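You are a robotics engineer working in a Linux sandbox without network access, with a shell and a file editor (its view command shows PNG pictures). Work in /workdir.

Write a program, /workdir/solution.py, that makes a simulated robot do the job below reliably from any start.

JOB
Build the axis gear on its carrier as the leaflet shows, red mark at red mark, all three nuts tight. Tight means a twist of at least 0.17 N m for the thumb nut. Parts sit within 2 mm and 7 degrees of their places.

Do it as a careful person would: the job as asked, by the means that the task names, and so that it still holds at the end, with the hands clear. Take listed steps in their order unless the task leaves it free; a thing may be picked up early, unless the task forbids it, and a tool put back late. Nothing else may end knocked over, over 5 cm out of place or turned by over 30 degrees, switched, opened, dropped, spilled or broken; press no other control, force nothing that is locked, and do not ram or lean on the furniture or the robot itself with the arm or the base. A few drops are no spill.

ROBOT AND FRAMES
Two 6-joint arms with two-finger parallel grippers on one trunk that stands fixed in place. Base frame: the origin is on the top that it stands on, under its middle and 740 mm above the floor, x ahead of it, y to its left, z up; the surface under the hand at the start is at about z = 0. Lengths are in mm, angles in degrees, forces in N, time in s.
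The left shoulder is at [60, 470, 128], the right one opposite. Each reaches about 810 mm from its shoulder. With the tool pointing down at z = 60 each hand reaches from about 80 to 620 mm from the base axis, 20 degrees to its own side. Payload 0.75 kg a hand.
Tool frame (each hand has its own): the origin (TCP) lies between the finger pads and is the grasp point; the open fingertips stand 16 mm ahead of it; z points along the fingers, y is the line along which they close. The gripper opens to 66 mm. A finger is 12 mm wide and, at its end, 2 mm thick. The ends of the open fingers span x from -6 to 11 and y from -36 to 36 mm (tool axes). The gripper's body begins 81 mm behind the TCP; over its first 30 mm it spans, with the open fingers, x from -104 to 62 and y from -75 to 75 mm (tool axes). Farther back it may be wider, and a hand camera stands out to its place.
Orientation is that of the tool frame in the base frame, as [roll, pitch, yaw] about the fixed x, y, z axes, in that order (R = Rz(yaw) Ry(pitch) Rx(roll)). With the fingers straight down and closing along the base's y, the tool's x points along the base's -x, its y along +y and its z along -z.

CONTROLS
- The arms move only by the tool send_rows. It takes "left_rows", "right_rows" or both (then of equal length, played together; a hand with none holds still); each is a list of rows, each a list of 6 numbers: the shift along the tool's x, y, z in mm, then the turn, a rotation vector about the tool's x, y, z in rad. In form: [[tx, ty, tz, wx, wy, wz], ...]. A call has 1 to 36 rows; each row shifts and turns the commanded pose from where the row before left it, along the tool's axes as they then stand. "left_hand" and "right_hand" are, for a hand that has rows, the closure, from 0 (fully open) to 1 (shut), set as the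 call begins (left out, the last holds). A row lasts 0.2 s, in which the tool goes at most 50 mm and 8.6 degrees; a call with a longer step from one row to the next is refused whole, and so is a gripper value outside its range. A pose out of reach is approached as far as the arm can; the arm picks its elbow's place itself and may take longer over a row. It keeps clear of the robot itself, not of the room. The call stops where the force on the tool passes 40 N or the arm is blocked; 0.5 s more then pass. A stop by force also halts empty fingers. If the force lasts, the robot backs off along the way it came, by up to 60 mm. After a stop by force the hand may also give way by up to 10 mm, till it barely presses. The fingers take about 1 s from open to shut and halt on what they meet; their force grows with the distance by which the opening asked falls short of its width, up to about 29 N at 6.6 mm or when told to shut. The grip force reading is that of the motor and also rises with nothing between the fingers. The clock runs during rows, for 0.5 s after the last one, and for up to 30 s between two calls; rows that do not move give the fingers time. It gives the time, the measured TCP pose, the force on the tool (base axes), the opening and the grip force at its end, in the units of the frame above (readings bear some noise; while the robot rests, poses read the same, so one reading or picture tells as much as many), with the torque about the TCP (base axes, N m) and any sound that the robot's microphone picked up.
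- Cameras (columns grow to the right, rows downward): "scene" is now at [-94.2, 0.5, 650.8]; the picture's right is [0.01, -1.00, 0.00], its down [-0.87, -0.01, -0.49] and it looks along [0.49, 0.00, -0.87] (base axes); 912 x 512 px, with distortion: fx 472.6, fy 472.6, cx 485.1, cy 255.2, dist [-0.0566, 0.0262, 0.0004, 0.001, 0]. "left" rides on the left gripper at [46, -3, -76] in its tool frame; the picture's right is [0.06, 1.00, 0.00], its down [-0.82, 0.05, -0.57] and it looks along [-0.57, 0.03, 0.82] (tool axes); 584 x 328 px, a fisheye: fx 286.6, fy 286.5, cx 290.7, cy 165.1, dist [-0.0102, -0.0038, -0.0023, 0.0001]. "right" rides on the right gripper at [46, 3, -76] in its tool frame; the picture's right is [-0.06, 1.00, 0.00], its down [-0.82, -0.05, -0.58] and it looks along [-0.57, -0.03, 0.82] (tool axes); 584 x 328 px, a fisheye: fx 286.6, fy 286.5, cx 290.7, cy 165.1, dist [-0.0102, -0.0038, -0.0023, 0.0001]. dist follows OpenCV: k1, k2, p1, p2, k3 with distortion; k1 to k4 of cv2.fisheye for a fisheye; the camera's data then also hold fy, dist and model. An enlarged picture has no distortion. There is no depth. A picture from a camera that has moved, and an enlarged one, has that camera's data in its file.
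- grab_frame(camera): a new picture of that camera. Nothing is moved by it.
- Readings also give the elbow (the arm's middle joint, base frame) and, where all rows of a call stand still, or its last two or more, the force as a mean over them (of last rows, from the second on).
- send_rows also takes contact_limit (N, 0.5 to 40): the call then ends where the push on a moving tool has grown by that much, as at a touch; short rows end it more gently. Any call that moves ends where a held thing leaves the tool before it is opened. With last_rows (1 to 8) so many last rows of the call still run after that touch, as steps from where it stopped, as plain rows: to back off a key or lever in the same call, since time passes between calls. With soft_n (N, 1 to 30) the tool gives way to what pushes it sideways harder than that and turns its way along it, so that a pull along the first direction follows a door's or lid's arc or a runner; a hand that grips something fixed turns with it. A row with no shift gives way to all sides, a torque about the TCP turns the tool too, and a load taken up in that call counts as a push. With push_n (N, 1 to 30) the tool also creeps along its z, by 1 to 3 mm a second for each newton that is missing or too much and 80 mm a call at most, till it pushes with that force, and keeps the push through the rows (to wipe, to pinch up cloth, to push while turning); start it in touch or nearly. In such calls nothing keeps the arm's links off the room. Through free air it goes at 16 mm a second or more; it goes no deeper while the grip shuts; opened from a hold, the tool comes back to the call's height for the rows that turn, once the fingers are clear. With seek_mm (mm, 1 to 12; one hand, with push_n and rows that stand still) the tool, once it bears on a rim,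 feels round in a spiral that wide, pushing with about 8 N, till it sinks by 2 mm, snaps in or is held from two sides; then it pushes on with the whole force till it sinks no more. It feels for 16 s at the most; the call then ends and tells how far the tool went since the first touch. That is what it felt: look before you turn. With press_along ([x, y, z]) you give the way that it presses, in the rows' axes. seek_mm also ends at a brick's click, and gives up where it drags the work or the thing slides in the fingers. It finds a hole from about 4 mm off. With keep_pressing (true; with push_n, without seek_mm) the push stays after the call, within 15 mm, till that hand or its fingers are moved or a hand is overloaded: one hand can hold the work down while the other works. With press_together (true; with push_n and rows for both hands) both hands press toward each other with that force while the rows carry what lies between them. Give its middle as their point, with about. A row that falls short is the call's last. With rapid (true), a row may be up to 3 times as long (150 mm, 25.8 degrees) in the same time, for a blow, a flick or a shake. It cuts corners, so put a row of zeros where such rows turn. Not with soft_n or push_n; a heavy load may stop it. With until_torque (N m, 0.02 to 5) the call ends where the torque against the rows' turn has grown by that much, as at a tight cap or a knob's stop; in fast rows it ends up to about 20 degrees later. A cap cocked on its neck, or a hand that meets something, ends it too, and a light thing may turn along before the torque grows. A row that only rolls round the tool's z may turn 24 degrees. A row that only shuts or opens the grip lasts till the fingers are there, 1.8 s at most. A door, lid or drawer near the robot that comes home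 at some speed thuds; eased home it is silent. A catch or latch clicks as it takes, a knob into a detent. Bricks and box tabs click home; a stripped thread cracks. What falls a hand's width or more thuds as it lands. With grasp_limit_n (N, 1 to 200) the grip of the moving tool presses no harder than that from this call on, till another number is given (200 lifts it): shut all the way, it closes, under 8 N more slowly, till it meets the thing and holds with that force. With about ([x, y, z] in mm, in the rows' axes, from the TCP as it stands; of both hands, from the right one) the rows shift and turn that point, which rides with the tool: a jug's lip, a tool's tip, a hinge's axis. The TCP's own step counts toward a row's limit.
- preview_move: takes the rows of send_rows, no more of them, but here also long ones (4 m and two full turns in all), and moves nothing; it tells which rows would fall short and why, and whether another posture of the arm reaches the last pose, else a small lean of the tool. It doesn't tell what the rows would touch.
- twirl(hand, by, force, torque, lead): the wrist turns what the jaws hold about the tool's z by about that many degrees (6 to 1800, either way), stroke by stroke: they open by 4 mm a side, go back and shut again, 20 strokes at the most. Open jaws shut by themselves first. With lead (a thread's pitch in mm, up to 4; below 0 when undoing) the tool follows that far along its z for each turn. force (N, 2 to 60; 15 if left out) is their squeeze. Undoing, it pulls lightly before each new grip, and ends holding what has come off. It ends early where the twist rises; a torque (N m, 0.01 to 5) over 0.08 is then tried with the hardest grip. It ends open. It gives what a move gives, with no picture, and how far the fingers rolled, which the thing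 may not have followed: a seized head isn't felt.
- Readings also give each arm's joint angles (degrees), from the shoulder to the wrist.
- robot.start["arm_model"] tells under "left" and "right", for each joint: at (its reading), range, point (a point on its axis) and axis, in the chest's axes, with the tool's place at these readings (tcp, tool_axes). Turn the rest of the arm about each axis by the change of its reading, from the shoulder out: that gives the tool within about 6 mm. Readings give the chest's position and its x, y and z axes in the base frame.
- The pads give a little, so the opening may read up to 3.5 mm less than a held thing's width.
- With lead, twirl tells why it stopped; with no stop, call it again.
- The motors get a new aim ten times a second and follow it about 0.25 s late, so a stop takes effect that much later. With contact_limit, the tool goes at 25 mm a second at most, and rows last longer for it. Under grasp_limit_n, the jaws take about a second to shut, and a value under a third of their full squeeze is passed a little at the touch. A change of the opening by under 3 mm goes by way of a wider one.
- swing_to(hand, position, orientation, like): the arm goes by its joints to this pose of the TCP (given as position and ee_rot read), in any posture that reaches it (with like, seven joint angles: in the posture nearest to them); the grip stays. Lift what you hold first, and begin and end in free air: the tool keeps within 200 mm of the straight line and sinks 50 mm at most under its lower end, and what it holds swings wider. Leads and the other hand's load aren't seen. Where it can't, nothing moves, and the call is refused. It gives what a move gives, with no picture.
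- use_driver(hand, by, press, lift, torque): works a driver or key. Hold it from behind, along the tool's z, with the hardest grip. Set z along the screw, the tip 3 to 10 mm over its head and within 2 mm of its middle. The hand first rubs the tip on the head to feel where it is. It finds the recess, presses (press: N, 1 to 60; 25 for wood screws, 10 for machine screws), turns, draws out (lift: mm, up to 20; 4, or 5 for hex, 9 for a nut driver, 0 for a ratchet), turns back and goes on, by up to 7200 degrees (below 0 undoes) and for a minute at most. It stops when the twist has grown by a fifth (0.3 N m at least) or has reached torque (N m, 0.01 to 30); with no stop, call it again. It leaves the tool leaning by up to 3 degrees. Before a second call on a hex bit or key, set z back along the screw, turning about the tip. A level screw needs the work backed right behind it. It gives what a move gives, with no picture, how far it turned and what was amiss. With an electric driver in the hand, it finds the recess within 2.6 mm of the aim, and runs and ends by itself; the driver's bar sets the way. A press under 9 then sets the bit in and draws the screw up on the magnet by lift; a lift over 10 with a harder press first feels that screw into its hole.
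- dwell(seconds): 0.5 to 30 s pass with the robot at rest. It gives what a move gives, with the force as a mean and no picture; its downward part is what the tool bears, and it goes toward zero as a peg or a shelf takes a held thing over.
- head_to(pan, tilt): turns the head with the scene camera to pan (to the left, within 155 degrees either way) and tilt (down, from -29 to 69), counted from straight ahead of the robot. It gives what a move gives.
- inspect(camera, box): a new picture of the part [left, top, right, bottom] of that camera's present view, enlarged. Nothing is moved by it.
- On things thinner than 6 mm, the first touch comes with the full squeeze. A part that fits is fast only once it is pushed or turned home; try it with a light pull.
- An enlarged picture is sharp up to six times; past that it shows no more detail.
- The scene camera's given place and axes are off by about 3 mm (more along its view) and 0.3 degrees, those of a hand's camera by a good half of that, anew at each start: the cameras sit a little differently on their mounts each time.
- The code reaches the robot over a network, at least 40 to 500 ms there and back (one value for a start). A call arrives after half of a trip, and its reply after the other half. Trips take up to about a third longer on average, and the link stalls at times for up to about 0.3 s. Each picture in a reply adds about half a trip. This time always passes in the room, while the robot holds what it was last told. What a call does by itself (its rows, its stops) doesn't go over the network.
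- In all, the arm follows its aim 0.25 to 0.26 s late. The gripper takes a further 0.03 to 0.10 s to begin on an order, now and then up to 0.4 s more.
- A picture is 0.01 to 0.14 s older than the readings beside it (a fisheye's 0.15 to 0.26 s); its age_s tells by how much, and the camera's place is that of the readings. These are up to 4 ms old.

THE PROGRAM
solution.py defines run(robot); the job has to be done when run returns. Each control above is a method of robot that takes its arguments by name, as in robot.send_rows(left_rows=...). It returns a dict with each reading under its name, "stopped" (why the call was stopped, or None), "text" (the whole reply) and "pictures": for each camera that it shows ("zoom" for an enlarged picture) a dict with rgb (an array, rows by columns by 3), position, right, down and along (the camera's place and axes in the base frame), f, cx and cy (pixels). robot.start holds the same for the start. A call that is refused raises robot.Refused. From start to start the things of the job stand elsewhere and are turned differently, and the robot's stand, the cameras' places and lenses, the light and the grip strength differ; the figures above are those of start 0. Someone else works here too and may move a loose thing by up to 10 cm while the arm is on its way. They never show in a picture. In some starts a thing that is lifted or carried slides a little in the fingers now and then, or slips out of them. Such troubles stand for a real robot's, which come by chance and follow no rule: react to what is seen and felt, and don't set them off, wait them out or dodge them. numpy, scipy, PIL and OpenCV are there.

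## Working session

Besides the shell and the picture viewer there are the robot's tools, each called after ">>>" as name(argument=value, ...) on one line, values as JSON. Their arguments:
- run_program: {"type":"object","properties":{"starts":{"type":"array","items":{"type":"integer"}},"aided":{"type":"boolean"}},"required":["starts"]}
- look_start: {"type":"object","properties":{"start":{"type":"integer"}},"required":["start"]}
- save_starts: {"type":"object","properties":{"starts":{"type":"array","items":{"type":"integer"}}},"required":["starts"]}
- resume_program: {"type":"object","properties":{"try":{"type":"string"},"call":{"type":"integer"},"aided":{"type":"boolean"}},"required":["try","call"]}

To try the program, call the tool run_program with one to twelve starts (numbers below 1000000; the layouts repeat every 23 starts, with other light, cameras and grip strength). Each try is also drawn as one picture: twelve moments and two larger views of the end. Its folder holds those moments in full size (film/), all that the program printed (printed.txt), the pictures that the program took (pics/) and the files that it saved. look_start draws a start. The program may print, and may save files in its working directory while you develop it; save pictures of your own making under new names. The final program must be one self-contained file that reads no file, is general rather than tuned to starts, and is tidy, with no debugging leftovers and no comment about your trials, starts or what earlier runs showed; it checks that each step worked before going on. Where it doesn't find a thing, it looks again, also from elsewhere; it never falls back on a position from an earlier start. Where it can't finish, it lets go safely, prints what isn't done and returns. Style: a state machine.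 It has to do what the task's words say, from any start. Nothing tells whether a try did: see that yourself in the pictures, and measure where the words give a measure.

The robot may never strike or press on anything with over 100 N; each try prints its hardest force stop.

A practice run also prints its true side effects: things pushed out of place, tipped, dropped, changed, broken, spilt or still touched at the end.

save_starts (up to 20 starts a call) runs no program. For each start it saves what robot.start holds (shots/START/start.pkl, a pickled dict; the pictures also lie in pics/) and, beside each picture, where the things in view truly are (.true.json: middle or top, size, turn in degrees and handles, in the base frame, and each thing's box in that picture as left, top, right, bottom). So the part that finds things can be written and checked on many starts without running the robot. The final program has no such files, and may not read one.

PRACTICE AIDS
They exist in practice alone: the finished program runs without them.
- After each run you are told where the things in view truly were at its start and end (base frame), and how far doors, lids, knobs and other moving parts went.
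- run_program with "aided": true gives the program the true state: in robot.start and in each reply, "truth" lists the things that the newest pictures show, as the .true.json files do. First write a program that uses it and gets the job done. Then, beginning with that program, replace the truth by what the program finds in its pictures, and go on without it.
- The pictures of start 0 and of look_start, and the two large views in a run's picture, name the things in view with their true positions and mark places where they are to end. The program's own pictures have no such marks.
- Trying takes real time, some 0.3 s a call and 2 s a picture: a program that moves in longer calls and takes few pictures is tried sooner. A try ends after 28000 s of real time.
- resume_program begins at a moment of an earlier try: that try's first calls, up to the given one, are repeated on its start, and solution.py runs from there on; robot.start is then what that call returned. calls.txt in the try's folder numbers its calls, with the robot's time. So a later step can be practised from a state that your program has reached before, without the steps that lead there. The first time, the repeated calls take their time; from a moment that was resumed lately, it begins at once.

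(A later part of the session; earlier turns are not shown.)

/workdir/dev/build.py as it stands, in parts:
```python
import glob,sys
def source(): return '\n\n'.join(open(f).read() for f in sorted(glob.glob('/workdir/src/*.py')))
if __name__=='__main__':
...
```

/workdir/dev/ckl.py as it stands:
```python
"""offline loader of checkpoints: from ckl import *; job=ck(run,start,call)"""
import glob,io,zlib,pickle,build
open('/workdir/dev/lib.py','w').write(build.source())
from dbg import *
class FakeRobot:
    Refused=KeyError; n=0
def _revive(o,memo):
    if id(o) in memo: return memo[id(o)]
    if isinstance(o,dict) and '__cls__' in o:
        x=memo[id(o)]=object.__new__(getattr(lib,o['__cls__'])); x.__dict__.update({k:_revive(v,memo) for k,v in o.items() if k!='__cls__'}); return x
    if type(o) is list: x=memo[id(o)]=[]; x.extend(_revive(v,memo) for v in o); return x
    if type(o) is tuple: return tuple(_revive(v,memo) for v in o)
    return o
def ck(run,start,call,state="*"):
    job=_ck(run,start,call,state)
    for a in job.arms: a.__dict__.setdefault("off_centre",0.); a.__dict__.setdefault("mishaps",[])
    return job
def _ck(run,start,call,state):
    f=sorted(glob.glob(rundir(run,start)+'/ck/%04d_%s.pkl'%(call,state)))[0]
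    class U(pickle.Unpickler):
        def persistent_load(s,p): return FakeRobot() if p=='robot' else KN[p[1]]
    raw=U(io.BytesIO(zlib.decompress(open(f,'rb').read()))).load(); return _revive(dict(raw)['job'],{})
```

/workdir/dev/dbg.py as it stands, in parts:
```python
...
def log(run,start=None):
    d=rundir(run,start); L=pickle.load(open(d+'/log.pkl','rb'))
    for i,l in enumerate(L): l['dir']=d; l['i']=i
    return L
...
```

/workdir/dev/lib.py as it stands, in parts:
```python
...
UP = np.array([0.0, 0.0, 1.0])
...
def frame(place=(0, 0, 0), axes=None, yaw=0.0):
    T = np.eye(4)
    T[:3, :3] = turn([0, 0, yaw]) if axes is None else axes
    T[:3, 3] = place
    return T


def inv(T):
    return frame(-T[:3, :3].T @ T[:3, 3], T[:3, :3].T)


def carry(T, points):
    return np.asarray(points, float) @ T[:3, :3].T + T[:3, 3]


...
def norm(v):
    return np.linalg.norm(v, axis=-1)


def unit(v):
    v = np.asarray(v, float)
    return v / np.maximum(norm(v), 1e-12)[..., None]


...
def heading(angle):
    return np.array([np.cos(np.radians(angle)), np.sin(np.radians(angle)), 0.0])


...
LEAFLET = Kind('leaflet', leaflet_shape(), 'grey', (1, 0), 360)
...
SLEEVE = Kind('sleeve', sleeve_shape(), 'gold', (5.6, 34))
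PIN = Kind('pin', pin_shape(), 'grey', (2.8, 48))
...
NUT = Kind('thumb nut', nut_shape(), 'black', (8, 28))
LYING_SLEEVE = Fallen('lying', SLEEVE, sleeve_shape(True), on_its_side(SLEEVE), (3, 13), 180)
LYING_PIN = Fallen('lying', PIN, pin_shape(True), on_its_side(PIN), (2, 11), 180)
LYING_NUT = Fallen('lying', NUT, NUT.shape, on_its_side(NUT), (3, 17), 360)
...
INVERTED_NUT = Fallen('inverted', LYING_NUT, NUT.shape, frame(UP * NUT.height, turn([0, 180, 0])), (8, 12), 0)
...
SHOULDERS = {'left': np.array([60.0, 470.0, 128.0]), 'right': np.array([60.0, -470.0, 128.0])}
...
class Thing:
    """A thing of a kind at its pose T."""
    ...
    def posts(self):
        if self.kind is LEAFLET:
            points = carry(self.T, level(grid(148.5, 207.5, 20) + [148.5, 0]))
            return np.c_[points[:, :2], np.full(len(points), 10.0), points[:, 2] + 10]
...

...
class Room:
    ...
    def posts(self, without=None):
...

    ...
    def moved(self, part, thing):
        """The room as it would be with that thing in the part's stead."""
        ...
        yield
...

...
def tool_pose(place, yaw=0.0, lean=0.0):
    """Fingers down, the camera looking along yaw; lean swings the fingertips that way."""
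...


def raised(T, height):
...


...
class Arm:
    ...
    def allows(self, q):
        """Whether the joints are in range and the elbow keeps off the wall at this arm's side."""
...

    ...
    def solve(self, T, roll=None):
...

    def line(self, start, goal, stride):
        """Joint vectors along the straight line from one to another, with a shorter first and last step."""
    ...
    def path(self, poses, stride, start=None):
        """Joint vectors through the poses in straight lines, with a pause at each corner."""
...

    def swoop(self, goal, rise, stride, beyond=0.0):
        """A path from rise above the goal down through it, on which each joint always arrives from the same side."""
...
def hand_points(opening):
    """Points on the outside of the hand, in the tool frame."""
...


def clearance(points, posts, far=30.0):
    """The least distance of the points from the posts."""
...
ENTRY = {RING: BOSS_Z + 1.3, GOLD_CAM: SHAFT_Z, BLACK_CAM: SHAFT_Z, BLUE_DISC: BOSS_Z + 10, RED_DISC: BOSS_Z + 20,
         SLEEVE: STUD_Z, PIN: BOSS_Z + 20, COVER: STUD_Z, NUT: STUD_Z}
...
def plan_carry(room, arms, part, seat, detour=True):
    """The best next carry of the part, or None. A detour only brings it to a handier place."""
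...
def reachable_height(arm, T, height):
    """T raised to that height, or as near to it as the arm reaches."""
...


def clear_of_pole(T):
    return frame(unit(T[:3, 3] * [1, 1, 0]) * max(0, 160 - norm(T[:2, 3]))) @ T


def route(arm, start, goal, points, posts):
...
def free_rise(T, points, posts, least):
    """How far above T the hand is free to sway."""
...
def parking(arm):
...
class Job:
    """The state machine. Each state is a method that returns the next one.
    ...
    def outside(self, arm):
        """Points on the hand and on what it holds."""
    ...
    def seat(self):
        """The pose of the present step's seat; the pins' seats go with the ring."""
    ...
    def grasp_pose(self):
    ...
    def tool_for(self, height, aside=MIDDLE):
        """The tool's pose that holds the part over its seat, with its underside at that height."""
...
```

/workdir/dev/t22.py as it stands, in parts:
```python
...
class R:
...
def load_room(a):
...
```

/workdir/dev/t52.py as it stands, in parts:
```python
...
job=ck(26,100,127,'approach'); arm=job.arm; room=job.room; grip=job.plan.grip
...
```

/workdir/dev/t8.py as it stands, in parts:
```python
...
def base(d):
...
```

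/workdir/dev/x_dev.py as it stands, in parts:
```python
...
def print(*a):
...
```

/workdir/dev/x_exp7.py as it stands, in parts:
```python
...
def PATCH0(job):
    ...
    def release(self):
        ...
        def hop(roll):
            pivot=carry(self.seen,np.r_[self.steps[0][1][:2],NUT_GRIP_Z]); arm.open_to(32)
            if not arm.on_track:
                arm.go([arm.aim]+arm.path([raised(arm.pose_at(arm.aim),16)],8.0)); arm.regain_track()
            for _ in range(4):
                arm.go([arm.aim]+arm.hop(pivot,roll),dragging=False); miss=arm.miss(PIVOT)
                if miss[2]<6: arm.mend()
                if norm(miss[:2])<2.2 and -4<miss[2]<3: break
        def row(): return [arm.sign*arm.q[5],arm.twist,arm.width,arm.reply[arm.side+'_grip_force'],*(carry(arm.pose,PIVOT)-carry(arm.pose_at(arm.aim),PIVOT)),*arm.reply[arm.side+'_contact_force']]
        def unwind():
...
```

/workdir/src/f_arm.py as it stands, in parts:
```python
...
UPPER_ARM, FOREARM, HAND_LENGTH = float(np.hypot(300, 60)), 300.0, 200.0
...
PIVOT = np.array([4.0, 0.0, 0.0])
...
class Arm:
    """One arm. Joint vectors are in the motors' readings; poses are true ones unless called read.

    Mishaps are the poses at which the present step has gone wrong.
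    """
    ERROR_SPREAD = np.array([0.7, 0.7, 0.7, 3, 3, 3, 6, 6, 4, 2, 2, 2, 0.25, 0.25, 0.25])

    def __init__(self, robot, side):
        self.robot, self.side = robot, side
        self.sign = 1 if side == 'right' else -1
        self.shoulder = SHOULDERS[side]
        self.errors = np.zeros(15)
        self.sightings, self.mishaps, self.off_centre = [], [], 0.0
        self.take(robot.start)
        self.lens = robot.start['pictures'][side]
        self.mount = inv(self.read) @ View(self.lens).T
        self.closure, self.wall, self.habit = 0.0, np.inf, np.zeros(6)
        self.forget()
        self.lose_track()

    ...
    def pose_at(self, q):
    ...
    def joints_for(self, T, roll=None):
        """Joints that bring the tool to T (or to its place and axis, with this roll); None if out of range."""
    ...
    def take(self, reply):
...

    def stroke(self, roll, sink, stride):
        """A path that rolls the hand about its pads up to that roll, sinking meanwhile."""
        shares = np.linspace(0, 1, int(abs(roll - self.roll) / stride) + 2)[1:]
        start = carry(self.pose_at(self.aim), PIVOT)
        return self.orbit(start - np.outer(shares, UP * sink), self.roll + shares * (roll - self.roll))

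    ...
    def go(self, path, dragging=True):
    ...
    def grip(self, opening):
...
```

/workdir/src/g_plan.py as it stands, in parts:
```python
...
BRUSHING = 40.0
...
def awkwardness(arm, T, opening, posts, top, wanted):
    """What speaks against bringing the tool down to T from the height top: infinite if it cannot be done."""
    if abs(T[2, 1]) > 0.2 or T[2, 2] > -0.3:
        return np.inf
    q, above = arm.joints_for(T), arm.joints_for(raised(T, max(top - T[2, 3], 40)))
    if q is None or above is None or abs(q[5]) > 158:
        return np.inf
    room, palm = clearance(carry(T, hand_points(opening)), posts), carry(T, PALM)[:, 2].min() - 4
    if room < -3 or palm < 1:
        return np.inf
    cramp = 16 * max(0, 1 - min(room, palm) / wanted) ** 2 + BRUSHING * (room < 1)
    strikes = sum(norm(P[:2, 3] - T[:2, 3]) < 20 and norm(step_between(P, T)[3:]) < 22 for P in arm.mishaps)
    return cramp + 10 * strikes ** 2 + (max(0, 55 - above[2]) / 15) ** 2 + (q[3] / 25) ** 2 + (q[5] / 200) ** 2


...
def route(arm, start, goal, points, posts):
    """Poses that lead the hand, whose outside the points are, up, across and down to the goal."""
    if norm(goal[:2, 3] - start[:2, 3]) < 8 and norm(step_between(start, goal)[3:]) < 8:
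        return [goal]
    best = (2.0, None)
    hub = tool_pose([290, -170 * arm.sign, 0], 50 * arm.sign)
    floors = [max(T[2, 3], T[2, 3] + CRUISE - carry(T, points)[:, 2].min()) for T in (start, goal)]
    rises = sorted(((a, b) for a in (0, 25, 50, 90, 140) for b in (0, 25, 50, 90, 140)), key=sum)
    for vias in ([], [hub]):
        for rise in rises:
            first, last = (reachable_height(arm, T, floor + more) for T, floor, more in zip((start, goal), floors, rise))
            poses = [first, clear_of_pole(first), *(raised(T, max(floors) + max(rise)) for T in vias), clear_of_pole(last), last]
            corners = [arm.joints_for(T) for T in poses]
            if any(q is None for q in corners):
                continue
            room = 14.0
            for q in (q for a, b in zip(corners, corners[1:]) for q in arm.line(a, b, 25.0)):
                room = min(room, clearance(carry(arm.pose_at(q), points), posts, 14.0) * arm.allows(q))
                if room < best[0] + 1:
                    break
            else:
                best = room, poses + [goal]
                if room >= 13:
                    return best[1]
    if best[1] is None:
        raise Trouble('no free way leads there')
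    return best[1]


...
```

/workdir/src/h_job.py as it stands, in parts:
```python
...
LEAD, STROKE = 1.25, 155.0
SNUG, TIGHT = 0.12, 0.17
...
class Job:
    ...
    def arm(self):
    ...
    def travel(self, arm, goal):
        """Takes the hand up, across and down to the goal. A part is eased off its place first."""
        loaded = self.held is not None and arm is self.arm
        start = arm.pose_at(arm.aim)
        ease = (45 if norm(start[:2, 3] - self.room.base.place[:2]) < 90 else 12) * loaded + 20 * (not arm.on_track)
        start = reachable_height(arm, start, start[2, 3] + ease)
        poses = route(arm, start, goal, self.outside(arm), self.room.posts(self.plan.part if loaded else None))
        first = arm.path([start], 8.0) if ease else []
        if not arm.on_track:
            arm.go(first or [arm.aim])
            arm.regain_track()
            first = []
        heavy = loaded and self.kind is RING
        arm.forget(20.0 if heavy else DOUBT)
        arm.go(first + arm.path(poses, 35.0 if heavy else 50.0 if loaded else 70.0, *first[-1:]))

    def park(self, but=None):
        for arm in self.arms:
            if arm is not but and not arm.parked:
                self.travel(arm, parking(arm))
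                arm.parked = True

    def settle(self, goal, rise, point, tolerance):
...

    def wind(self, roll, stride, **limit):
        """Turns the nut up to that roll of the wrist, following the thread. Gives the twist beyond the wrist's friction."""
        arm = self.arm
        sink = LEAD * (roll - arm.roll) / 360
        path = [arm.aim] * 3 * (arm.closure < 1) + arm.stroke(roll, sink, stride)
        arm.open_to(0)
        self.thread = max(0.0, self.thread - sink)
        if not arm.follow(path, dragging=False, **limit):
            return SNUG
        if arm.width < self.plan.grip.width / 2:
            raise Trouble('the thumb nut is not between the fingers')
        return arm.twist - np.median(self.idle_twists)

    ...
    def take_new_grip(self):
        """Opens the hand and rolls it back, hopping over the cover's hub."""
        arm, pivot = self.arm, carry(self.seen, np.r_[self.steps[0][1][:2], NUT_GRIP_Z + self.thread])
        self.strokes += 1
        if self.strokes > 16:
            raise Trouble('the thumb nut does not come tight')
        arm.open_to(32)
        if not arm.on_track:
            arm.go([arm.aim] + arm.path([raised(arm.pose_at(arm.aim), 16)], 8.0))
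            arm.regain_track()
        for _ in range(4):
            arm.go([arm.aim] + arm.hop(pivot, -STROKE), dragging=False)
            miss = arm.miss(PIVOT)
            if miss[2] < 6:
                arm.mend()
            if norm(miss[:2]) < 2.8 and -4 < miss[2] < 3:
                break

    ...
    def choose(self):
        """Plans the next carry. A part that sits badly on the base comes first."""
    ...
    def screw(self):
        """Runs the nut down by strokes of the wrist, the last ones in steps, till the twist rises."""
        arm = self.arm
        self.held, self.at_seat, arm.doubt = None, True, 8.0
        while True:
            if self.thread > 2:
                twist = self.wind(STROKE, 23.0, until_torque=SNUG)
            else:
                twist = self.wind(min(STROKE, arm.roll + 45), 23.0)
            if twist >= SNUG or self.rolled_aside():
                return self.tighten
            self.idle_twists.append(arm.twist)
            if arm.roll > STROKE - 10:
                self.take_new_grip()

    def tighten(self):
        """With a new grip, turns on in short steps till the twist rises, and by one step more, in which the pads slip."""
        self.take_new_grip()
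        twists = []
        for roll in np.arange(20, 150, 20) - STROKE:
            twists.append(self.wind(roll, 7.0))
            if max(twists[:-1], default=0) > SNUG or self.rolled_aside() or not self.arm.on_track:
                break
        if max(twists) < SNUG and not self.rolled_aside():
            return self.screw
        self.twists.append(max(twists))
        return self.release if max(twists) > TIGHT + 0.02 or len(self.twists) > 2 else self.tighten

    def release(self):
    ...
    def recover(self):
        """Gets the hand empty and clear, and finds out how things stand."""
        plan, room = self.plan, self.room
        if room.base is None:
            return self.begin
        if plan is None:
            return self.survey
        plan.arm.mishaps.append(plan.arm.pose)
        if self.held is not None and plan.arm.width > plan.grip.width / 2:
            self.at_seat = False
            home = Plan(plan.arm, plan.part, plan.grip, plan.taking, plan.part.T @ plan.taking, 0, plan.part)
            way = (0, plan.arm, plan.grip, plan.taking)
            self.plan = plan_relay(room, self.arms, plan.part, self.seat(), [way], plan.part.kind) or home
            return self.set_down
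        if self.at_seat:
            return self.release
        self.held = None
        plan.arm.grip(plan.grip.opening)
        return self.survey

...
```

```bash
cd /workdir; cp -r src dev/src_026; python - <<'E'
import re
def sub(f,a,b,n=1):
    p='/workdir/src/'+f; s=open(p).read(); assert s.count(a)==n,(f,a,s.count(a)); open(p,'w').write(s.replace(a,b))
sub('g_plan.py','''            corners = [arm.joints_for(T) for T in poses]
            if any(q is None for q in corners):
                continue
            room = 14.0
''','''            poses = [T for T in poses if arm.joints_for(T) is not None]
            corners, room = [arm.joints_for(T) for T in poses], 14.0
''')
sub('g_plan.py','''    cramp = 16 * max(0, 1 - min(room, palm) / wanted) ** 2 + BRUSHING * (room < 1)
''','''    pole = norm(np.linspace(arm.shoulder, carry(T, -HAND_LENGTH * UP), 30)[:, :2]).min()
    cramp = 16 * max(0, 1 - min(room, palm) / wanted) ** 2 + BRUSHING * (room < 1) + (max(0, 100 - pole) / 8) ** 2
''')
sub('h_job.py','''        loaded = self.held is not None and arm is self.arm
        start = arm.pose_at(arm.aim)
''','''        arm.bound, arm.parked = goal, False
        loaded = self.held is not None and arm is self.arm
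        start = arm.pose_at(arm.aim)
''')
sub('h_job.py','''        if plan is None:
            return self.survey
        plan.arm.mishaps.append(plan.arm.pose)
''','''        for arm in self.arms:
            arm.mishaps += [arm.bound] * (not arm.parked)
        if plan is None:
            return self.survey
''')
sub('f_arm.py','''    Mishaps are the poses at which the present step has gone wrong.''','''    Mishaps are the poses for which the arm was bound when something went wrong in the present step.''')
sub('f_arm.py','''        self.take(robot.start)
        self.lens''','''        self.take(robot.start)
        self.bound = self.read
        self.lens''')
sub('h_job.py','if self.strokes > 16:','if self.strokes > 18:')
sub('h_job.py','''        for _ in range(4):
            arm.go([arm.aim] + arm.hop(pivot, -STROKE), dragging=False)
            miss = arm.miss(PIVOT)
            if miss[2] < 6:
''','''        for attempt in range(4):
            arm.go([arm.aim] + arm.hop(pivot, -STROKE), dragging=False)
            miss = arm.miss(PIVOT)
            if miss[2] < 6 or attempt:
''')
sub('h_job.py','twists.append(self.wind(roll, 7.0))','twists.append(self.wind(roll))')
sub('h_job.py','def wind(self, roll, stride, **limit):','def wind(self, roll, **limit):')
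sub('h_job.py','arm.stroke(roll, sink, stride)','arm.stroke(roll, sink)')
sub('h_job.py','self.wind(STROKE, 23.0, until_torque=SNUG)','self.wind(STROKE, until_torque=SNUG)')
sub('h_job.py','self.wind(min(STROKE, arm.roll + 45), 23.0)','self.wind(min(STROKE, arm.roll + 45))')
sub('f_arm.py','def stroke(self, roll, sink, stride):','def stroke(self, roll, sink):')
sub('f_arm.py','int(abs(roll - self.roll) / stride) + 2','int(abs(roll - self.roll) / 23) + 2')
sub('h_job.py','''        return self.release if max(twists) > TIGHT + 0.02 or len(self.twists) > 2 else self.tighten
''','''        rounds = 2 if max(self.twists) > TIGHT + 0.02 else 4
        return self.tighten if len(self.twists) < rounds else self.release
''')
E
cd dev; cat x_exp7.py; sed -i "s/for a in job.arms: a.__dict__.setdefault(\"off_centre\",0.);/for a in job.arms: a.__dict__.setdefault(\"bound\",a.read); a.__dict__.setdefault(\"off_centre\",0.);/" ckl.py
cat >> t52.py <<'E'
print(route(arm,arm.pose_at(arm.aim),goal,pts,posts)[-1][:3,3])
job.choose(); print(job.arm.side,job.plan.cost,job.plan.grip.lean)
E
python t52.py | tail -5
```

```text
import os
START=int(os.getcwd().split('start')[-1])
def PATCH0(job):
    job.steps=[s for s in STEPS if s[0] in (SLEEVE,COVER,NUT)]
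    sv=Survey.find_parts; Survey.find_parts=lambda s,w:sv(s,[k for k,_ in STEPS if k not in (SLEEVE,COVER,NUT)]+w)
    play=Arm.play
    def p2(self,rows,**o):
        if CTX.get('limit'): o['grasp_limit_n']=CTX['limit']
        return play(self,rows,**o)
    Arm.play=p2
    rel=Job.release
    def release(self):
        if self.kind is not NUT: return rel(self)
        arm=self.arm; REC=[]; weak=START in (120,125)
        def hop(roll):
            pivot=carry(self.seen,np.r_[self.steps[0][1][:2],NUT_GRIP_Z]); arm.open_to(32)
            if not arm.on_track:
                arm.go([arm.aim]+arm.path([raised(arm.pose_at(arm.aim),16)],8.0)); arm.regain_track()
            for _ in range(4):
                arm.go([arm.aim]+arm.hop(pivot,roll),dragging=False); miss=arm.miss(PIVOT)
                if miss[2]<6: arm.mend()
                if norm(miss[:2])<2.2 and -4<miss[2]<3: break
        def row(): return [arm.sign*arm.q[5],arm.twist,arm.width,arm.reply[arm.side+'_grip_force'],*(carry(arm.pose,PIVOT)-carry(arm.pose_at(arm.aim),PIVOT)),*arm.reply[arm.side+'_contact_force']]
        def unwind():
            CTX['state']='exp'; CTX['limit']=200; hop(-60); arm.grip(0); R=[row()]
            for roll in -60-np.arange(4,65,4): self.wind(roll,5.1); R.append(row())
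            self.wind(-150,12.); R.append(row()); return np.array(R)
        try:
            REC.append(('natural',list(self.twists),unwind()))
            for c in range(12):
                P=(c+START)%4; CTX['limit']=200 if weak else 21.5; self.thread=.2; self.strokes=0; self.twists=[]; CTX['state']='screw'
                self.take_new_grip(); st=self.screw()
                if P==1:
                    while st.__name__!='release': st=st()
                if P==2:
                    for k in range(4): self.strokes=0; self.tighten()
                if P==3:
                    for k in range(2): self.take_new_grip(); self.twists.append(self.wind(60-STROKE,23.))
                g=arm.reply[arm.side+'_grip_force']; REC.append(('P%d'%P,list(self.twists),unwind(),g)); pickle.dump(REC,open('rec.pkl','wb'))
        except Trouble as e: say('EXP',e); print('trouble exp',e)
        pickle.dump(REC,open('rec.pkl','wb')); CTX['limit']=200; arm.grip(32); raise SystemExit
    release.__name__='release'; Job.release=release
1.5 right -20
1.7 right -20
1.7 right -20
1.8 right 20
[]Traceback (most recent call last):
  File "/workdir/dev/t52.py", line 11, in <module>
    print(route(arm,arm.pose_at(arm.aim),goal,pts,posts)[-1][:3,3])
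          ~~~~~^^^^^^^^^^^^^^^^^^^^^^^^^^^^^^^^^^^^^^^^^
  File "/workdir/dev/lib.py", line 1398, in route
    raise Trouble('no free way leads there')
lib.Trouble: no free way leads there
```

```bash
cd /workdir/dev; cat > t53.py <<'E'
from ckl import *
job=ck(26,100,127,'approach'); arm=job.arm; room=job.room; grip=job.plan.grip
g=job.grasp_pose(); goal=raised(g,28); pts=job.outside(arm); posts=room.posts()
start=arm.pose_at(arm.aim); hub=tool_pose([290,-170*arm.sign,0],50*arm.sign)
for A in (start,raised(hub,120)):
  for q in arm.line(arm.solve(A),arm.solve(raised(goal,50)),40.): print(arm.pose_at(q)[:3,3],round(clearance(carry(arm.pose_at(q),pts),posts,14.),1),arm.allows(q))
job.choose(); print(job.arm.side,job.plan.cost,job.plan.grip.lean)
E
python t53.py
```

```text
[349.9  427.05 209.55] 14.0 True
[331.99 393.44 202.64] 14.0 True
[314.07 359.83 195.73] 14.0 True
[296.15 326.22 188.83] 14.0 True
[278.24 292.61 181.92] 14.0 True
[260.32 259.   175.02] 14.0 True
[242.41 225.39 168.11] 14.0 True
[224.49 191.78 161.2 ] 14.0 True
[206.58 158.17 154.3 ] 14.0 True
[188.66 124.57 147.39] 14.0 True
[170.75  90.96 140.48] 14.0 True
[152.83  57.35 133.58] 14.0 True
[134.92  23.74 126.67] 14.0 True
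[117.    -9.87 119.77] -6.6 True
[ 99.08 -43.48 112.86] -7.1 True
[ 81.17 -77.09 105.95] 10.0 True
[ 72.21 -93.89 102.5 ] 14.0 True
[277.9  155.34 119.03] 14.0 True
[253.7  126.02 117.08] 14.0 True
[229.5   96.7  115.14] 14.0 True
[205.3   67.37 113.19] 14.0 True
[181.11  38.05 111.25] 14.0 True
[156.91   8.73 109.31] 14.0 True
[132.71 -20.59 107.36] 9.6 True
[108.51 -49.91 105.42] 1.3 True
[ 84.31 -79.23 103.47] 13.5 True
[ 72.21 -93.89 102.5 ] 14.0 True
right 3.39573776822426 -10
```

```bash
cd /workdir; python - <<'E'
def sub(f,a,b,n=1):
    p='/workdir/src/'+f; s=open(p).read(); assert s.count(a)==n,(f,a,s.count(a)); open(p,'w').write(s.replace(a,b))
sub('g_plan.py','''def clear_of_pole(T):
    return frame(unit(T[:3, 3] * [1, 1, 0]) * max(0, 160 - norm(T[:2, 3]))) @ T
''','''def clear_of_pole(T):
    """T, brought forward if it is near the pole of the robot's head."""
    return frame([max(0, np.sqrt(max(0, 170 ** 2 - T[1, 3] ** 2)) - T[0, 3]), 0, 0]) @ T
''')
E
cd dev; cat > t54.py <<'E'
"""Monte Carlo incl. routes and retries: python t54.py mode rooms...   (mode move|fall|pole)"""
import build; open('/workdir/dev/lib.py','w').write(build.source())
from t22 import *
import collections,copy
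mode=sys.argv[1]; rng=np.random.default_rng(int(sys.argv[2])+5); tot=collections.Counter()
HARD=np.array([[60,470,70,0],[60,-470,70,0],[0,0,52,0]])
def virtual(job,part):
    room=job.room; log=[]; keep=room.loose
    for a in job.arms: a.mishaps=[]; a.aim=a.solve(parking(a))
    try:
      for n in range(7):
        p=plan_carry(room,job.arms,part,job.seat())
        if p is None: return log+['NOPLAN']
        job.plan=p; arm=p.arm; job.held=None; arm.width=p.grip.opening; arm.closure=1
        try:
            g=job.grasp_pose(); rise=free_rise(g,hand_points(p.grip.opening),room.posts(),p.grip.depth+16); b=raised(g,rise)
            r=route(arm,parking(arm),b,job.outside(arm),room.posts()); arm.path(r,70.,arm.solve(parking(arm))); arm.aim=arm.solve(b); arm.swoop(g,rise,8.)
            job.held=inv(p.grip.T); job.seen=room.base.T; arm.width=p.grip.width
            goal=p.goal@p.grip.T if p.rest else job.tool_for(ENTRY[job.kind]); rise2=free_rise(goal,job.outside(arm),room.posts(p.part),20); b=raised(goal,rise2)
            r=route(arm,reachable_height(arm,g,g[2,3]+12),b,job.outside(arm),room.posts(p.part)); arm.path(r,50.,arm.solve(g)); arm.aim=arm.solve(b); arm.swoop(goal,rise2,7.)
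        except Trouble as e: log.append('%s(%s %s)'%(str(e)[:9],arm.side[0],'held' if job.held is not None else '')); arm.mishaps.append(b); continue
        finally: job.held=None
        if not p.rest: return log
        room.loose=[p.rest if x is part else x for x in room.loose]; part=p.rest
      return log+['ENDLESS']
    finally: room.loose=keep
for a in sys.argv[2:]:
    job=Job(R()); job.room=room=load_room(a)
    for arm in job.arms: arm.wall=620 if arm.side=='right' else 900
    while job.steps:
        kind=job.steps[0][0]; seat=job.seat()
        part=min((t for t in room.loose if t.kind is kind),key=lambda t:norm(t.place-seat[:3,3]))
        for n in range(1 if kind in (PIN,SLEEVE,NUT) else 2):
            k=kind; r=rng.uniform(45,100)
            if mode=='fall':
                k={PIN:LYING_PIN,SLEEVE:LYING_SLEEVE,NUT:[INVERTED_NUT,LYING_NUT][rng.integers(2)]}.get(kind,kind); r=rng.uniform(0,50)
            for _ in range(30):
                P=part.place*[1,1,0]+heading(rng.uniform(0,360))*r
                if mode=='pole': P=heading(rng.uniform(-80,80))*rng.uniform(95,160)
                new=Thing(k,frame(P,yaw=rng.uniform(0,360)))
                others=np.vstack([HARD,room.strangers[room.strangers[:,3]>12]]+[t.posts[t.posts[:,3]<60+100*(t.kind is not LEAFLET)] for t in room.things if t is not part])
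                q=new.posts; gap=(norm(q[:,None,:2]-others[:,:2])-q[:,2:3]-others[:,2]).min()
                if gap>(1 if mode=='fall' else 6) and P[0]>0 and -560<P[1] and min(norm(P-s) for s in SHOULDERS.values())<660: break
            else: continue
            with room.moved(part,new): log=virtual(job,new)
            tot['n']+=1; tot['retry']+=bool(log); tot['fail']+=bool(log) and log[-1].isupper()
            if log: print(a,k.name,P[:2].round(),'gap %.0f'%gap,log,flush=True)
        room.loose.remove(part); part.T=seat; room.built.append(part); job.steps.pop(0)
print(tot)
E
python t52.py | tail -2; ls /tmp/room_*; (timeout 550 python t54.py pole 0 1 2 3 > /tmp/mc1.txt 2>&1 &) ; timeout 550 python t54.py move 0 1 2 3 4 5 6 7; cat /tmp/mc1.txt
```

```text
[ 72.21 -93.89  52.5 ]
right 3.39573776822426 -10
/tmp/room_0.pkl
/tmp/room_1.pkl
/tmp/room_10.pkl
/tmp/room_11.pkl
/tmp/room_2.pkl
/tmp/room_3.pkl
/tmp/room_4.pkl
/tmp/room_5.pkl
/tmp/room_6.pkl
/tmp/room_7.pkl
/tmp/room_8.pkl
/tmp/room_9.pkl
/tmp/room_d2.pkl
/tmp/room_d5.pkl
/tmp/room_x.pkl
Counter({'n': 200, 'retry': 0, 'fail': 0})
Counter({'n': 99, 'retry': 0, 'fail': 0})
```

```bash
cd /workdir/dev; python mk.py; (nice timeout 1500 python t54.py fall 0 1 2 3 4 5 6 7 > /tmp/mc2.txt 2>&1 &)
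```

```text
['approach', 'begin', 'bring', 'calibrate', 'check', 'choose', 'finish', 'grasp', 'insert', 'let_go', 'recover', 'release', 'screw', 'search', 'set_down', 'survey', 'tighten']
```

>>> run_program(starts=[160,162,164,166,168,170,172,174])

```text
start 160: the program ran to its end; ended at 1307 s after 675 calls; force stops 0; side effects: none; picture: runs/027_start160/film.png
truly, at the start (base frame, mm): pin ring middle [256.0, 139.0, 13.0], turned -93.0 degrees; gold cam middle [147.0, 6.0, 5.0], turned -84.0 degrees; blue disc middle [95.0, 302.0, 5.0], turned -45.0 degrees; black cam middle [596.0, 197.0, 5.0], turned 152.0 degrees; red disc middle [370.0, 335.0, 5.0], turned 136.0 degrees; ring pin middle [222.0, -117.0, 24.0], turned -67.0 degrees; ring pin middle [183.0, -85.0, 24.0], turned -34.0 degrees; ring pin middle [527.0, -374.0, 24.0], turned 115.0 degrees; ring pin middle [101.0, -259.0, 24.0], turned -46.0 degrees; ring pin middle [423.0, 43.0, 24.0], turned 178.0 degrees; ring pin middle [124.0, -43.0, 24.0], turned -103.0 degrees; ring pin middle [434.0, -380.0, 24.0], turned 70.0 degrees; roller sleeve middle [136.0, -285.0, 17.0], turned -113.0 degrees; roller sleeve middle [450.0, -105.0, 17.0], turned -176.0 degrees; roller sleeve middle [176.0, -33.0, 17.0], turned 170.0 degrees; carrier cover middle [411.0, 121.0, 11.0], turned 172.0 degrees
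truly, at the end (base frame, mm): pin ring middle [305.0, -30.0, 31.0], turned -91.0 degrees; gold cam middle [305.0, -33.0, 37.0], turned -93.0 degrees; blue disc middle [304.0, -32.0, 37.0], turned -91.0 degrees; black cam middle [305.0, -27.0, 47.0], turned -91.0 degrees; red disc middle [305.0, -26.0, 47.0], turned 90.0 degrees; ring pin middle [303.0, -82.0, 42.0], turned -50.0 degrees; ring pin middle [345.0, -63.0, 42.0], turned -56.0 degrees; ring pin middle [254.0, -17.0, 42.0], turned 175.0 degrees; ring pin middle [328.0, 17.0, 42.0], turned -65.0 degrees; ring pin middle [263.0, -61.0, 42.0], turned 33.0 degrees; ring pin middle [356.0, -19.0, 42.0], turned -145.0 degrees; ring pin middle [283.0, 17.0, 42.0], turned 145.0 degrees; roller sleeve middle [291.0, -54.0, 49.0], turned -110.0 degrees; roller sleeve middle [333.0, -30.0, 49.0], turned 170.0 degrees; roller sleeve middle [291.0, -6.0, 49.0], turned 171.0 degrees; carrier cover middle [302.0, -36.0, 77.0], turned 150.0 degrees
trouble: the pin does not go in
trouble: the pin is not where it was
calls 675 real 2078 s left 0

start 162: the program ran to its end; ended at 1028 s after 582 calls; force stops 0; side effects: none; picture: runs/027_start162/film.png
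truly, at the start (base frame, mm): pin ring middle [193.0, 273.0, 13.0], turned 95.0 degrees; gold cam middle [140.0, 120.0, 5.0], turned 96.0 degrees; blue disc middle [282.0, 463.0, 5.0], turned 27.0 degrees; black cam middle [464.0, 166.0, 5.0], turned 16.0 degrees; red disc middle [474.0, 395.0, 5.0], turned 81.0 degrees; ring pin middle [204.0, 17.0, 24.0], turned 24.0 degrees; ring pin middle [416.0, -257.0, 24.0], turned -58.0 degrees; ring pin middle [181.0, 73.0, 24.0], turned 60.0 degrees; ring pin middle [196.0, -337.0, 24.0], turned -132.0 degrees; ring pin middle [456.0, -202.0, 24.0], turned -95.0 degrees; ring pin middle [427.0, 70.0, 24.0], turned 114.0 degrees; ring pin middle [173.0, -262.0, 24.0], turned -95.0 degrees; roller sleeve middle [353.0, -300.0, 17.0], turned -7.0 degrees; roller sleeve middle [104.0, -153.0, 17.0], turned 44.0 degrees; roller sleeve middle [123.0, 35.0, 17.0], turned 97.0 degrees; carrier cover middle [284.0, -385.0, 11.0], turned -160.0 degrees
truly, at the end (base frame, mm): pin ring middle [305.0, 70.0, 31.0], turned -89.0 degrees; gold cam middle [305.0, 67.0, 37.0], turned -93.0 degrees; blue disc middle [305.0, 67.0, 37.0], turned 31.0 degrees; black cam middle [305.0, 73.0, 47.0], turned -89.0 degrees; red disc middle [305.0, 73.0, 47.0], turned 32.0 degrees; ring pin middle [305.0, 18.0, 42.0], turned 11.0 degrees; ring pin middle [254.0, 82.0, 42.0], turned 140.0 degrees; ring pin middle [355.0, 82.0, 42.0], turned 135.0 degrees; ring pin middle [265.0, 37.0, 42.0], turned 164.0 degrees; ring pin middle [327.0, 117.0, 42.0], turned -63.0 degrees; ring pin middle [346.0, 38.0, 42.0], turned 101.0 degrees; ring pin middle [281.0, 117.0, 42.0], turned 132.0 degrees; roller sleeve middle [291.0, 46.0, 49.0], turned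 24.0 degrees; roller sleeve middle [291.0, 95.0, 49.0], turned 89.0 degrees; roller sleeve middle [333.0, 70.0, 49.0], turned 143.0 degrees; carrier cover middle [301.0, 76.0, 77.0], turned 30.0 degrees
calls 582 real 1646 s left 0

start 164: the program ran to its end; ended at 1018 s after 593 calls; force stops 0; side effects: none; picture: runs/027_start164/film.png
truly, at the start (base frame, mm): pin ring middle [137.0, 146.0, 13.0], turned 69.0 degrees; gold cam middle [448.0, 239.0, 5.0], turned 162.0 degrees; blue disc middle [283.0, 388.0, 5.0], turned -77.0 degrees; black cam middle [598.0, 228.0, 5.0], turned 78.0 degrees; red disc middle [455.0, 382.0, 5.0], turned 150.0 degrees; ring pin middle [461.0, 177.0, 24.0], turned 20.0 degrees; ring pin middle [443.0, -234.0, 24.0], turned 46.0 degrees; ring pin middle [469.0, -104.0, 24.0], turned 55.0 degrees; ring pin middle [76.0, -96.0, 24.0], turned -36.0 degrees; ring pin middle [383.0, -204.0, 24.0], turned -46.0 degrees; ring pin middle [395.0, -108.0, 24.0], turned 159.0 degrees; ring pin middle [166.0, -68.0, 24.0], turned -72.0 degrees; roller sleeve middle [434.0, 28.0, 17.0], turned -9.0 degrees; roller sleeve middle [497.0, -303.0, 17.0], turned -47.0 degrees; roller sleeve middle [392.0, -263.0, 17.0], turned 128.0 degrees; carrier cover middle [180.0, -5.0, 11.0], turned 96.0 degrees
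truly, at the end (base frame, mm): pin ring middle [305.0, 20.0, 31.0], turned -90.0 degrees; gold cam middle [305.0, 17.0, 37.0], turned -87.0 degrees; blue disc middle [305.0, 17.0, 37.0], turned -90.0 degrees; black cam middle [305.0, 23.0, 47.0], turned -93.0 degrees; red disc middle [305.0, 23.0, 47.0], turned 89.0 degrees; ring pin middle [356.0, 31.0, 42.0], turned 115.0 degrees; ring pin middle [264.0, -13.0, 42.0], turned 58.0 degrees; ring pin middle [346.0, -13.0, 42.0], turned 71.0 degrees; ring pin middle [283.0, 67.0, 42.0], turned -127.0 degrees; ring pin middle [255.0, 31.0, 42.0], turned -32.0 degrees; ring pin middle [305.0, -32.0, 42.0], turned -170.0 degrees; ring pin middle [328.0, 66.0, 42.0], turned -86.0 degrees; roller sleeve middle [333.0, 20.0, 49.0], turned 4.0 degrees; roller sleeve middle [291.0, -4.0, 49.0], turned 43.0 degrees; roller sleeve middle [291.0, 44.0, 49.0], turned -170.0 degrees; carrier cover middle [301.0, 14.0, 77.0], turned 150.0 degrees
calls 593 real 1653 s left 0

start 166: the program ran to its end; ended at 1166 s after 600 calls; force stops 0; side effects: none; picture: runs/027_start166/film.png
truly, at the start (base frame, mm): pin ring middle [205.0, 231.0, 13.0], turned 103.0 degrees; gold cam middle [189.0, 102.0, 5.0], turned -79.0 degrees; blue disc middle [355.0, 193.0, 5.0], turned -86.0 degrees; black cam middle [103.0, 349.0, 5.0], turned -21.0 degrees; red disc middle [458.0, 350.0, 5.0], turned 10.0 degrees; ring pin middle [454.0, 44.0, 24.0], turned 148.0 degrees; ring pin middle [396.0, -214.0, 24.0], turned -36.0 degrees; ring pin middle [435.0, -73.0, 24.0], turned 147.0 degrees; ring pin middle [444.0, -354.0, 24.0], turned -37.0 degrees; ring pin middle [147.0, -148.0, 24.0], turned 174.0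 degrees; ring pin middle [122.0, 36.0, 24.0], turned 48.0 degrees; ring pin middle [144.0, -219.0, 24.0], turned -111.0 degrees; roller sleeve middle [399.0, -354.0, 17.0], turned 61.0 degrees; roller sleeve middle [441.0, -179.0, 17.0], turned -93.0 degrees; roller sleeve middle [153.0, -33.0, 17.0], turned 31.0 degrees; carrier cover middle [552.0, -285.0, 11.0], turned -97.0 degrees
truly, at the end (base frame, mm): pin ring middle [305.0, 20.0, 31.0], turned -89.0 degrees; gold cam middle [305.0, 17.0, 37.0], turned -86.0 degrees; blue disc middle [306.0, 17.0, 37.0], turned -150.0 degrees; black cam middle [305.0, 23.0, 47.0], turned -90.0 degrees; red disc middle [305.0, 23.0, 47.0], turned -33.0 degrees; ring pin middle [347.0, -12.0, 42.0], turned 132.0 degrees; ring pin middle [282.0, 66.0, 42.0], turned 25.0 degrees; ring pin middle [306.0, -32.0, 42.0], turned 159.0 degrees; ring pin middle [265.0, -13.0, 42.0], turned -10.0 degrees; ring pin middle [328.0, 67.0, 42.0], turned -159.0 degrees; ring pin middle [356.0, 32.0, 42.0], turned 147.0 degrees; ring pin middle [254.0, 30.0, 42.0], turned -39.0 degrees; roller sleeve middle [291.0, -4.0, 49.0], turned 102.0 degrees; roller sleeve middle [333.0, 20.0, 49.0], turned 77.0 degrees; carrier cover middle [302.0, 26.0, 77.0], turned 30.0 degrees; thumb nut middle [291.0, -4.0, 86.0], turned 59.0 degrees
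trouble: the left arm fell short: stopped in row 17 (left hand): the held thing left the tool; the commanded pose is now the measured one
calls 600 real 1768 s left 0

start 168: the program ran to its end; ended at 924 s after 484 calls; force stops 0; side effects: none; picture: runs/027_start168/film.png
truly, at the start (base frame, mm): pin ring middle [156.0, 244.0, 13.0], turned 94.0 degrees; gold cam middle [418.0, 450.0, 5.0], turned -24.0 degrees; blue disc middle [212.0, 485.0, 5.0], turned 172.0 degrees; black cam middle [290.0, 240.0, 5.0], turned -22.0 degrees; red disc middle [376.0, 337.0, 5.0], turned -177.0 degrees; ring pin middle [376.0, -61.0, 24.0], turned 36.0 degrees; ring pin middle [80.0, 16.0, 24.0], turned -171.0 degrees; ring pin middle [133.0, -40.0, 24.0], turned -67.0 degrees; ring pin middle [91.0, -275.0, 24.0], turned 17.0 degrees; ring pin middle [363.0, 45.0, 24.0], turned 173.0 degrees; ring pin middle [375.0, -13.0, 24.0], turned 144.0 degrees; ring pin middle [82.0, -21.0, 24.0], turned 108.0 degrees; roller sleeve middle [143.0, -80.0, 17.0], turned -9.0 degrees; roller sleeve middle [464.0, -265.0, 17.0], turned -121.0 degrees; roller sleeve middle [136.0, 38.0, 17.0], turned -164.0 degrees; carrier cover middle [391.0, -144.0, 11.0], turned -100.0 degrees
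truly, at the end (base frame, mm): pin ring middle [255.0, 70.0, 31.0], turned -91.0 degrees; gold cam middle [255.0, 67.0, 37.0], turned -93.0 degrees; blue disc middle [255.0, 67.0, 37.0], turned 31.0 degrees; black cam middle [255.0, 73.0, 47.0], turned -87.0 degrees; red disc middle [255.0, 73.0, 47.0], turned 150.0 degrees; ring pin middle [122.0, 46.0, 6.0], turned 6.0 degrees; ring pin middle [278.0, 117.0, 42.0], turned 109.0 degrees; ring pin middle [306.0, 81.0, 42.0], turned -5.0 degrees; ring pin middle [205.0, 83.0, 42.0], turned -133.0 degrees; ring pin middle [255.0, 18.0, 42.0], turned 144.0 degrees; ring pin middle [295.0, 37.0, 42.0], turned 146.0 degrees; ring pin middle [233.0, 118.0, 42.0], turned 62.0 degrees; roller sleeve middle [241.0, 94.0, 49.0], turned 51.0 degrees; roller sleeve middle [241.0, 46.0, 49.0], turned -106.0 degrees; roller sleeve middle [283.0, 70.0, 49.0], turned -129.0 degrees; carrier cover middle [391.0, -144.0, 11.0], turned -100.0 degrees
trouble: the ring sits badly
trouble: the pin does not go in
trouble: the pin is not where it was
trouble: no pin can be taken
trouble: no pin can be taken
trouble: no pin can be taken
trouble: no pin can be taken
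calls 484 real 1628 s left 5

start 170: the program ran to its end; ended at 1014 s after 565 calls; force stops 0; side effects: none; picture: runs/027_start170/film.png
truly, at the start (base frame, mm): pin ring middle [128.0, 159.0, 13.0], turned 93.0 degrees; gold cam middle [341.0, 150.0, 5.0], turned -77.0 degrees; blue disc middle [292.0, 310.0, 5.0], turned -110.0 degrees; black cam middle [441.0, 146.0, 5.0], turned -119.0 degrees; red disc middle [473.0, 387.0, 5.0], turned 35.0 degrees; ring pin middle [123.0, -26.0, 24.0], turned -156.0 degrees; ring pin middle [265.0, -363.0, 24.0], turned 5.0 degrees; ring pin middle [181.0, 10.0, 24.0], turned 106.0 degrees; ring pin middle [446.0, -270.0, 24.0], turned 169.0 degrees; ring pin middle [423.0, -202.0, 24.0], turned -164.0 degrees; ring pin middle [174.0, 48.0, 24.0], turned 176.0 degrees; ring pin middle [108.0, -72.0, 24.0], turned 175.0 degrees; roller sleeve middle [139.0, -83.0, 17.0], turned -11.0 degrees; roller sleeve middle [379.0, -225.0, 17.0], turned 178.0 degrees; roller sleeve middle [423.0, -36.0, 17.0], turned 59.0 degrees; carrier cover middle [450.0, -115.0, 11.0], turned -106.0 degrees
truly, at the end (base frame, mm): pin ring middle [305.0, 20.0, 31.0], turned -90.0 degrees; gold cam middle [305.0, 17.0, 37.0], turned -88.0 degrees; blue disc middle [305.0, 17.0, 37.0], turned 150.0 degrees; black cam middle [305.0, 23.0, 47.0], turned -90.0 degrees; red disc middle [305.0, 23.0, 47.0], turned -30.0 degrees; ring pin middle [356.0, 32.0, 42.0], turned -80.0 degrees; ring pin middle [265.0, -13.0, 42.0], turned 12.0 degrees; ring pin middle [306.0, -32.0, 42.0], turned 109.0 degrees; ring pin middle [255.0, 31.0, 42.0], turned -69.0 degrees; ring pin middle [283.0, 67.0, 42.0], turned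 -88.0 degrees; ring pin middle [346.0, -12.0, 42.0], turned 163.0 degrees; ring pin middle [328.0, 67.0, 42.0], turned 176.0 degrees; roller sleeve middle [291.0, 44.0, 49.0], turned -73.0 degrees; roller sleeve middle [291.0, -4.0, 49.0], turned -167.0 degrees; roller sleeve middle [333.0, 20.0, 49.0], turned 60.0 degrees; carrier cover middle [312.0, 21.0, 77.0], turned -90.0 degrees
trouble: the gold cam is not where it was
calls 565 real 1657 s left 0

start 172: the program ran to its end; ended at 1293 s after 571 calls; force stops 0; side effects: none; picture: runs/027_start172/film.png
truly, at the start (base frame, mm): pin ring middle [261.0, 171.0, 13.0], turned 171.0 degrees; gold cam middle [496.0, 96.0, 5.0], turned -76.0 degrees; blue disc middle [173.0, 331.0, 5.0], turned 68.0 degrees; black cam middle [413.0, 167.0, 5.0], turned 130.0 degrees; red disc middle [447.0, 345.0, 5.0], turned -102.0 degrees; ring pin middle [419.0, 80.0, 24.0], turned -16.0 degrees; ring pin middle [90.0, -21.0, 24.0], turned -115.0 degrees; ring pin middle [481.0, -99.0, 24.0], turned 61.0 degrees; ring pin middle [126.0, -261.0, 24.0], turned -156.0 degrees; ring pin middle [194.0, 40.0, 24.0], turned -140.0 degrees; ring pin middle [489.0, -363.0, 24.0], turned -167.0 degrees; ring pin middle [58.0, -298.0, 24.0], turned -4.0 degrees; roller sleeve middle [129.0, -131.0, 17.0], turned -147.0 degrees; roller sleeve middle [359.0, -191.0, 17.0], turned -126.0 degrees; roller sleeve middle [406.0, 26.0, 17.0], turned -94.0 degrees; carrier cover middle [420.0, -70.0, 11.0], turned 81.0 degrees
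truly, at the end (base frame, mm): pin ring middle [305.0, 20.0, 31.0], turned -90.0 degrees; gold cam middle [305.0, 17.0, 37.0], turned -89.0 degrees; blue disc middle [305.0, 17.0, 37.0], turned -30.0 degrees; black cam middle [305.0, 23.0, 47.0], turned -88.0 degrees; red disc middle [305.0, 23.0, 47.0], turned -150.0 degrees; ring pin middle [346.0, -12.0, 42.0], turned -27.0 degrees; ring pin middle [327.0, 67.0, 42.0], turned -155.0 degrees; ring pin middle [356.0, 31.0, 42.0], turned 72.0 degrees; ring pin middle [283.0, 67.0, 42.0], turned -144.0 degrees; ring pin middle [305.0, -32.0, 42.0], turned -140.0 degrees; ring pin middle [264.0, -12.0, 42.0], turned -137.0 degrees; ring pin middle [254.0, 32.0, 42.0], turned 65.0 degrees; roller sleeve middle [291.0, 44.0, 49.0], turned -146.0 degrees; roller sleeve middle [291.0, -4.0, 49.0], turned 130.0 degrees; roller sleeve middle [333.0, 20.0, 49.0], turned -93.0 degrees; carrier cover middle [302.0, 14.0, 77.0], turned 150.0 degrees
trouble: the left arm fell short: stopped in row 10 (left hand): the held thing left the tool; the commanded pose is now the measured one
calls 571 real 1839 s left 0

start 174: the program ran to its end; ended at 1127 s after 593 calls; force stops 0; side effects: none; picture: runs/027_start174/film.png
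truly, at the start (base frame, mm): pin ring middle [185.0, 121.0, 13.0], turned 97.0 degrees; gold cam middle [333.0, -173.0, 5.0], turned -78.0 degrees; blue disc middle [152.0, 291.0, 5.0], turned -46.0 degrees; black cam middle [489.0, 27.0, 5.0], turned 110.0 degrees; red disc middle [402.0, 254.0, 5.0], turned 158.0 degrees; ring pin middle [183.0, -163.0, 24.0], turned 85.0 degrees; ring pin middle [192.0, 20.0, 24.0], turned 93.0 degrees; ring pin middle [459.0, -284.0, 24.0], turned 68.0 degrees; ring pin middle [428.0, -168.0, 24.0], turned -153.0 degrees; ring pin middle [462.0, -115.0, 24.0], turned 0.0 degrees; ring pin middle [471.0, -367.0, 24.0], turned -2.0 degrees; ring pin middle [472.0, -509.0, 24.0], turned 68.0 degrees; roller sleeve middle [356.0, 85.0, 17.0], turned -11.0 degrees; roller sleeve middle [517.0, -377.0, 17.0], turned -94.0 degrees; roller sleeve middle [424.0, -366.0, 17.0], turned 52.0 degrees; carrier cover middle [128.0, -94.0, 11.0], turned 67.0 degrees
truly, at the end (base frame, mm): pin ring middle [305.0, -80.0, 31.0], turned -90.0 degrees; gold cam middle [305.0, -83.0, 37.0], turned -91.0 degrees; blue disc middle [305.0, -83.0, 37.0], turned -30.0 degrees; black cam middle [305.0, -77.0, 47.0], turned -85.0 degrees; red disc middle [305.0, -77.0, 47.0], turned 150.0 degrees; ring pin middle [305.0, -132.0, 42.0], turned 85.0 degrees; ring pin middle [327.0, -33.0, 42.0], turned 73.0 degrees; ring pin middle [283.0, -33.0, 42.0], turned 110.0 degrees; ring pin middle [346.0, -113.0, 42.0], turned -134.0 degrees; ring pin middle [355.0, -68.0, 42.0], turned 4.0 degrees; ring pin middle [254.0, -68.0, 42.0], turned 46.0 degrees; ring pin middle [264.0, -112.0, 42.0], turned 113.0 degrees; roller sleeve middle [333.0, -80.0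, 49.0], turned 107.0 degrees; roller sleeve middle [291.0, -104.0, 49.0], turned -35.0 degrees; roller sleeve middle [291.0, -56.0, 49.0], turned 110.0 degrees; carrier cover middle [301.0, -73.0, 77.0], turned 30.0 degrees
trouble: the right arm fell short: stopped in row 12 (right hand): the held thing left the tool; the commanded pose is now the measured one
trouble: the blue disc is not where it was
calls 593 real 1786 s left 0
```

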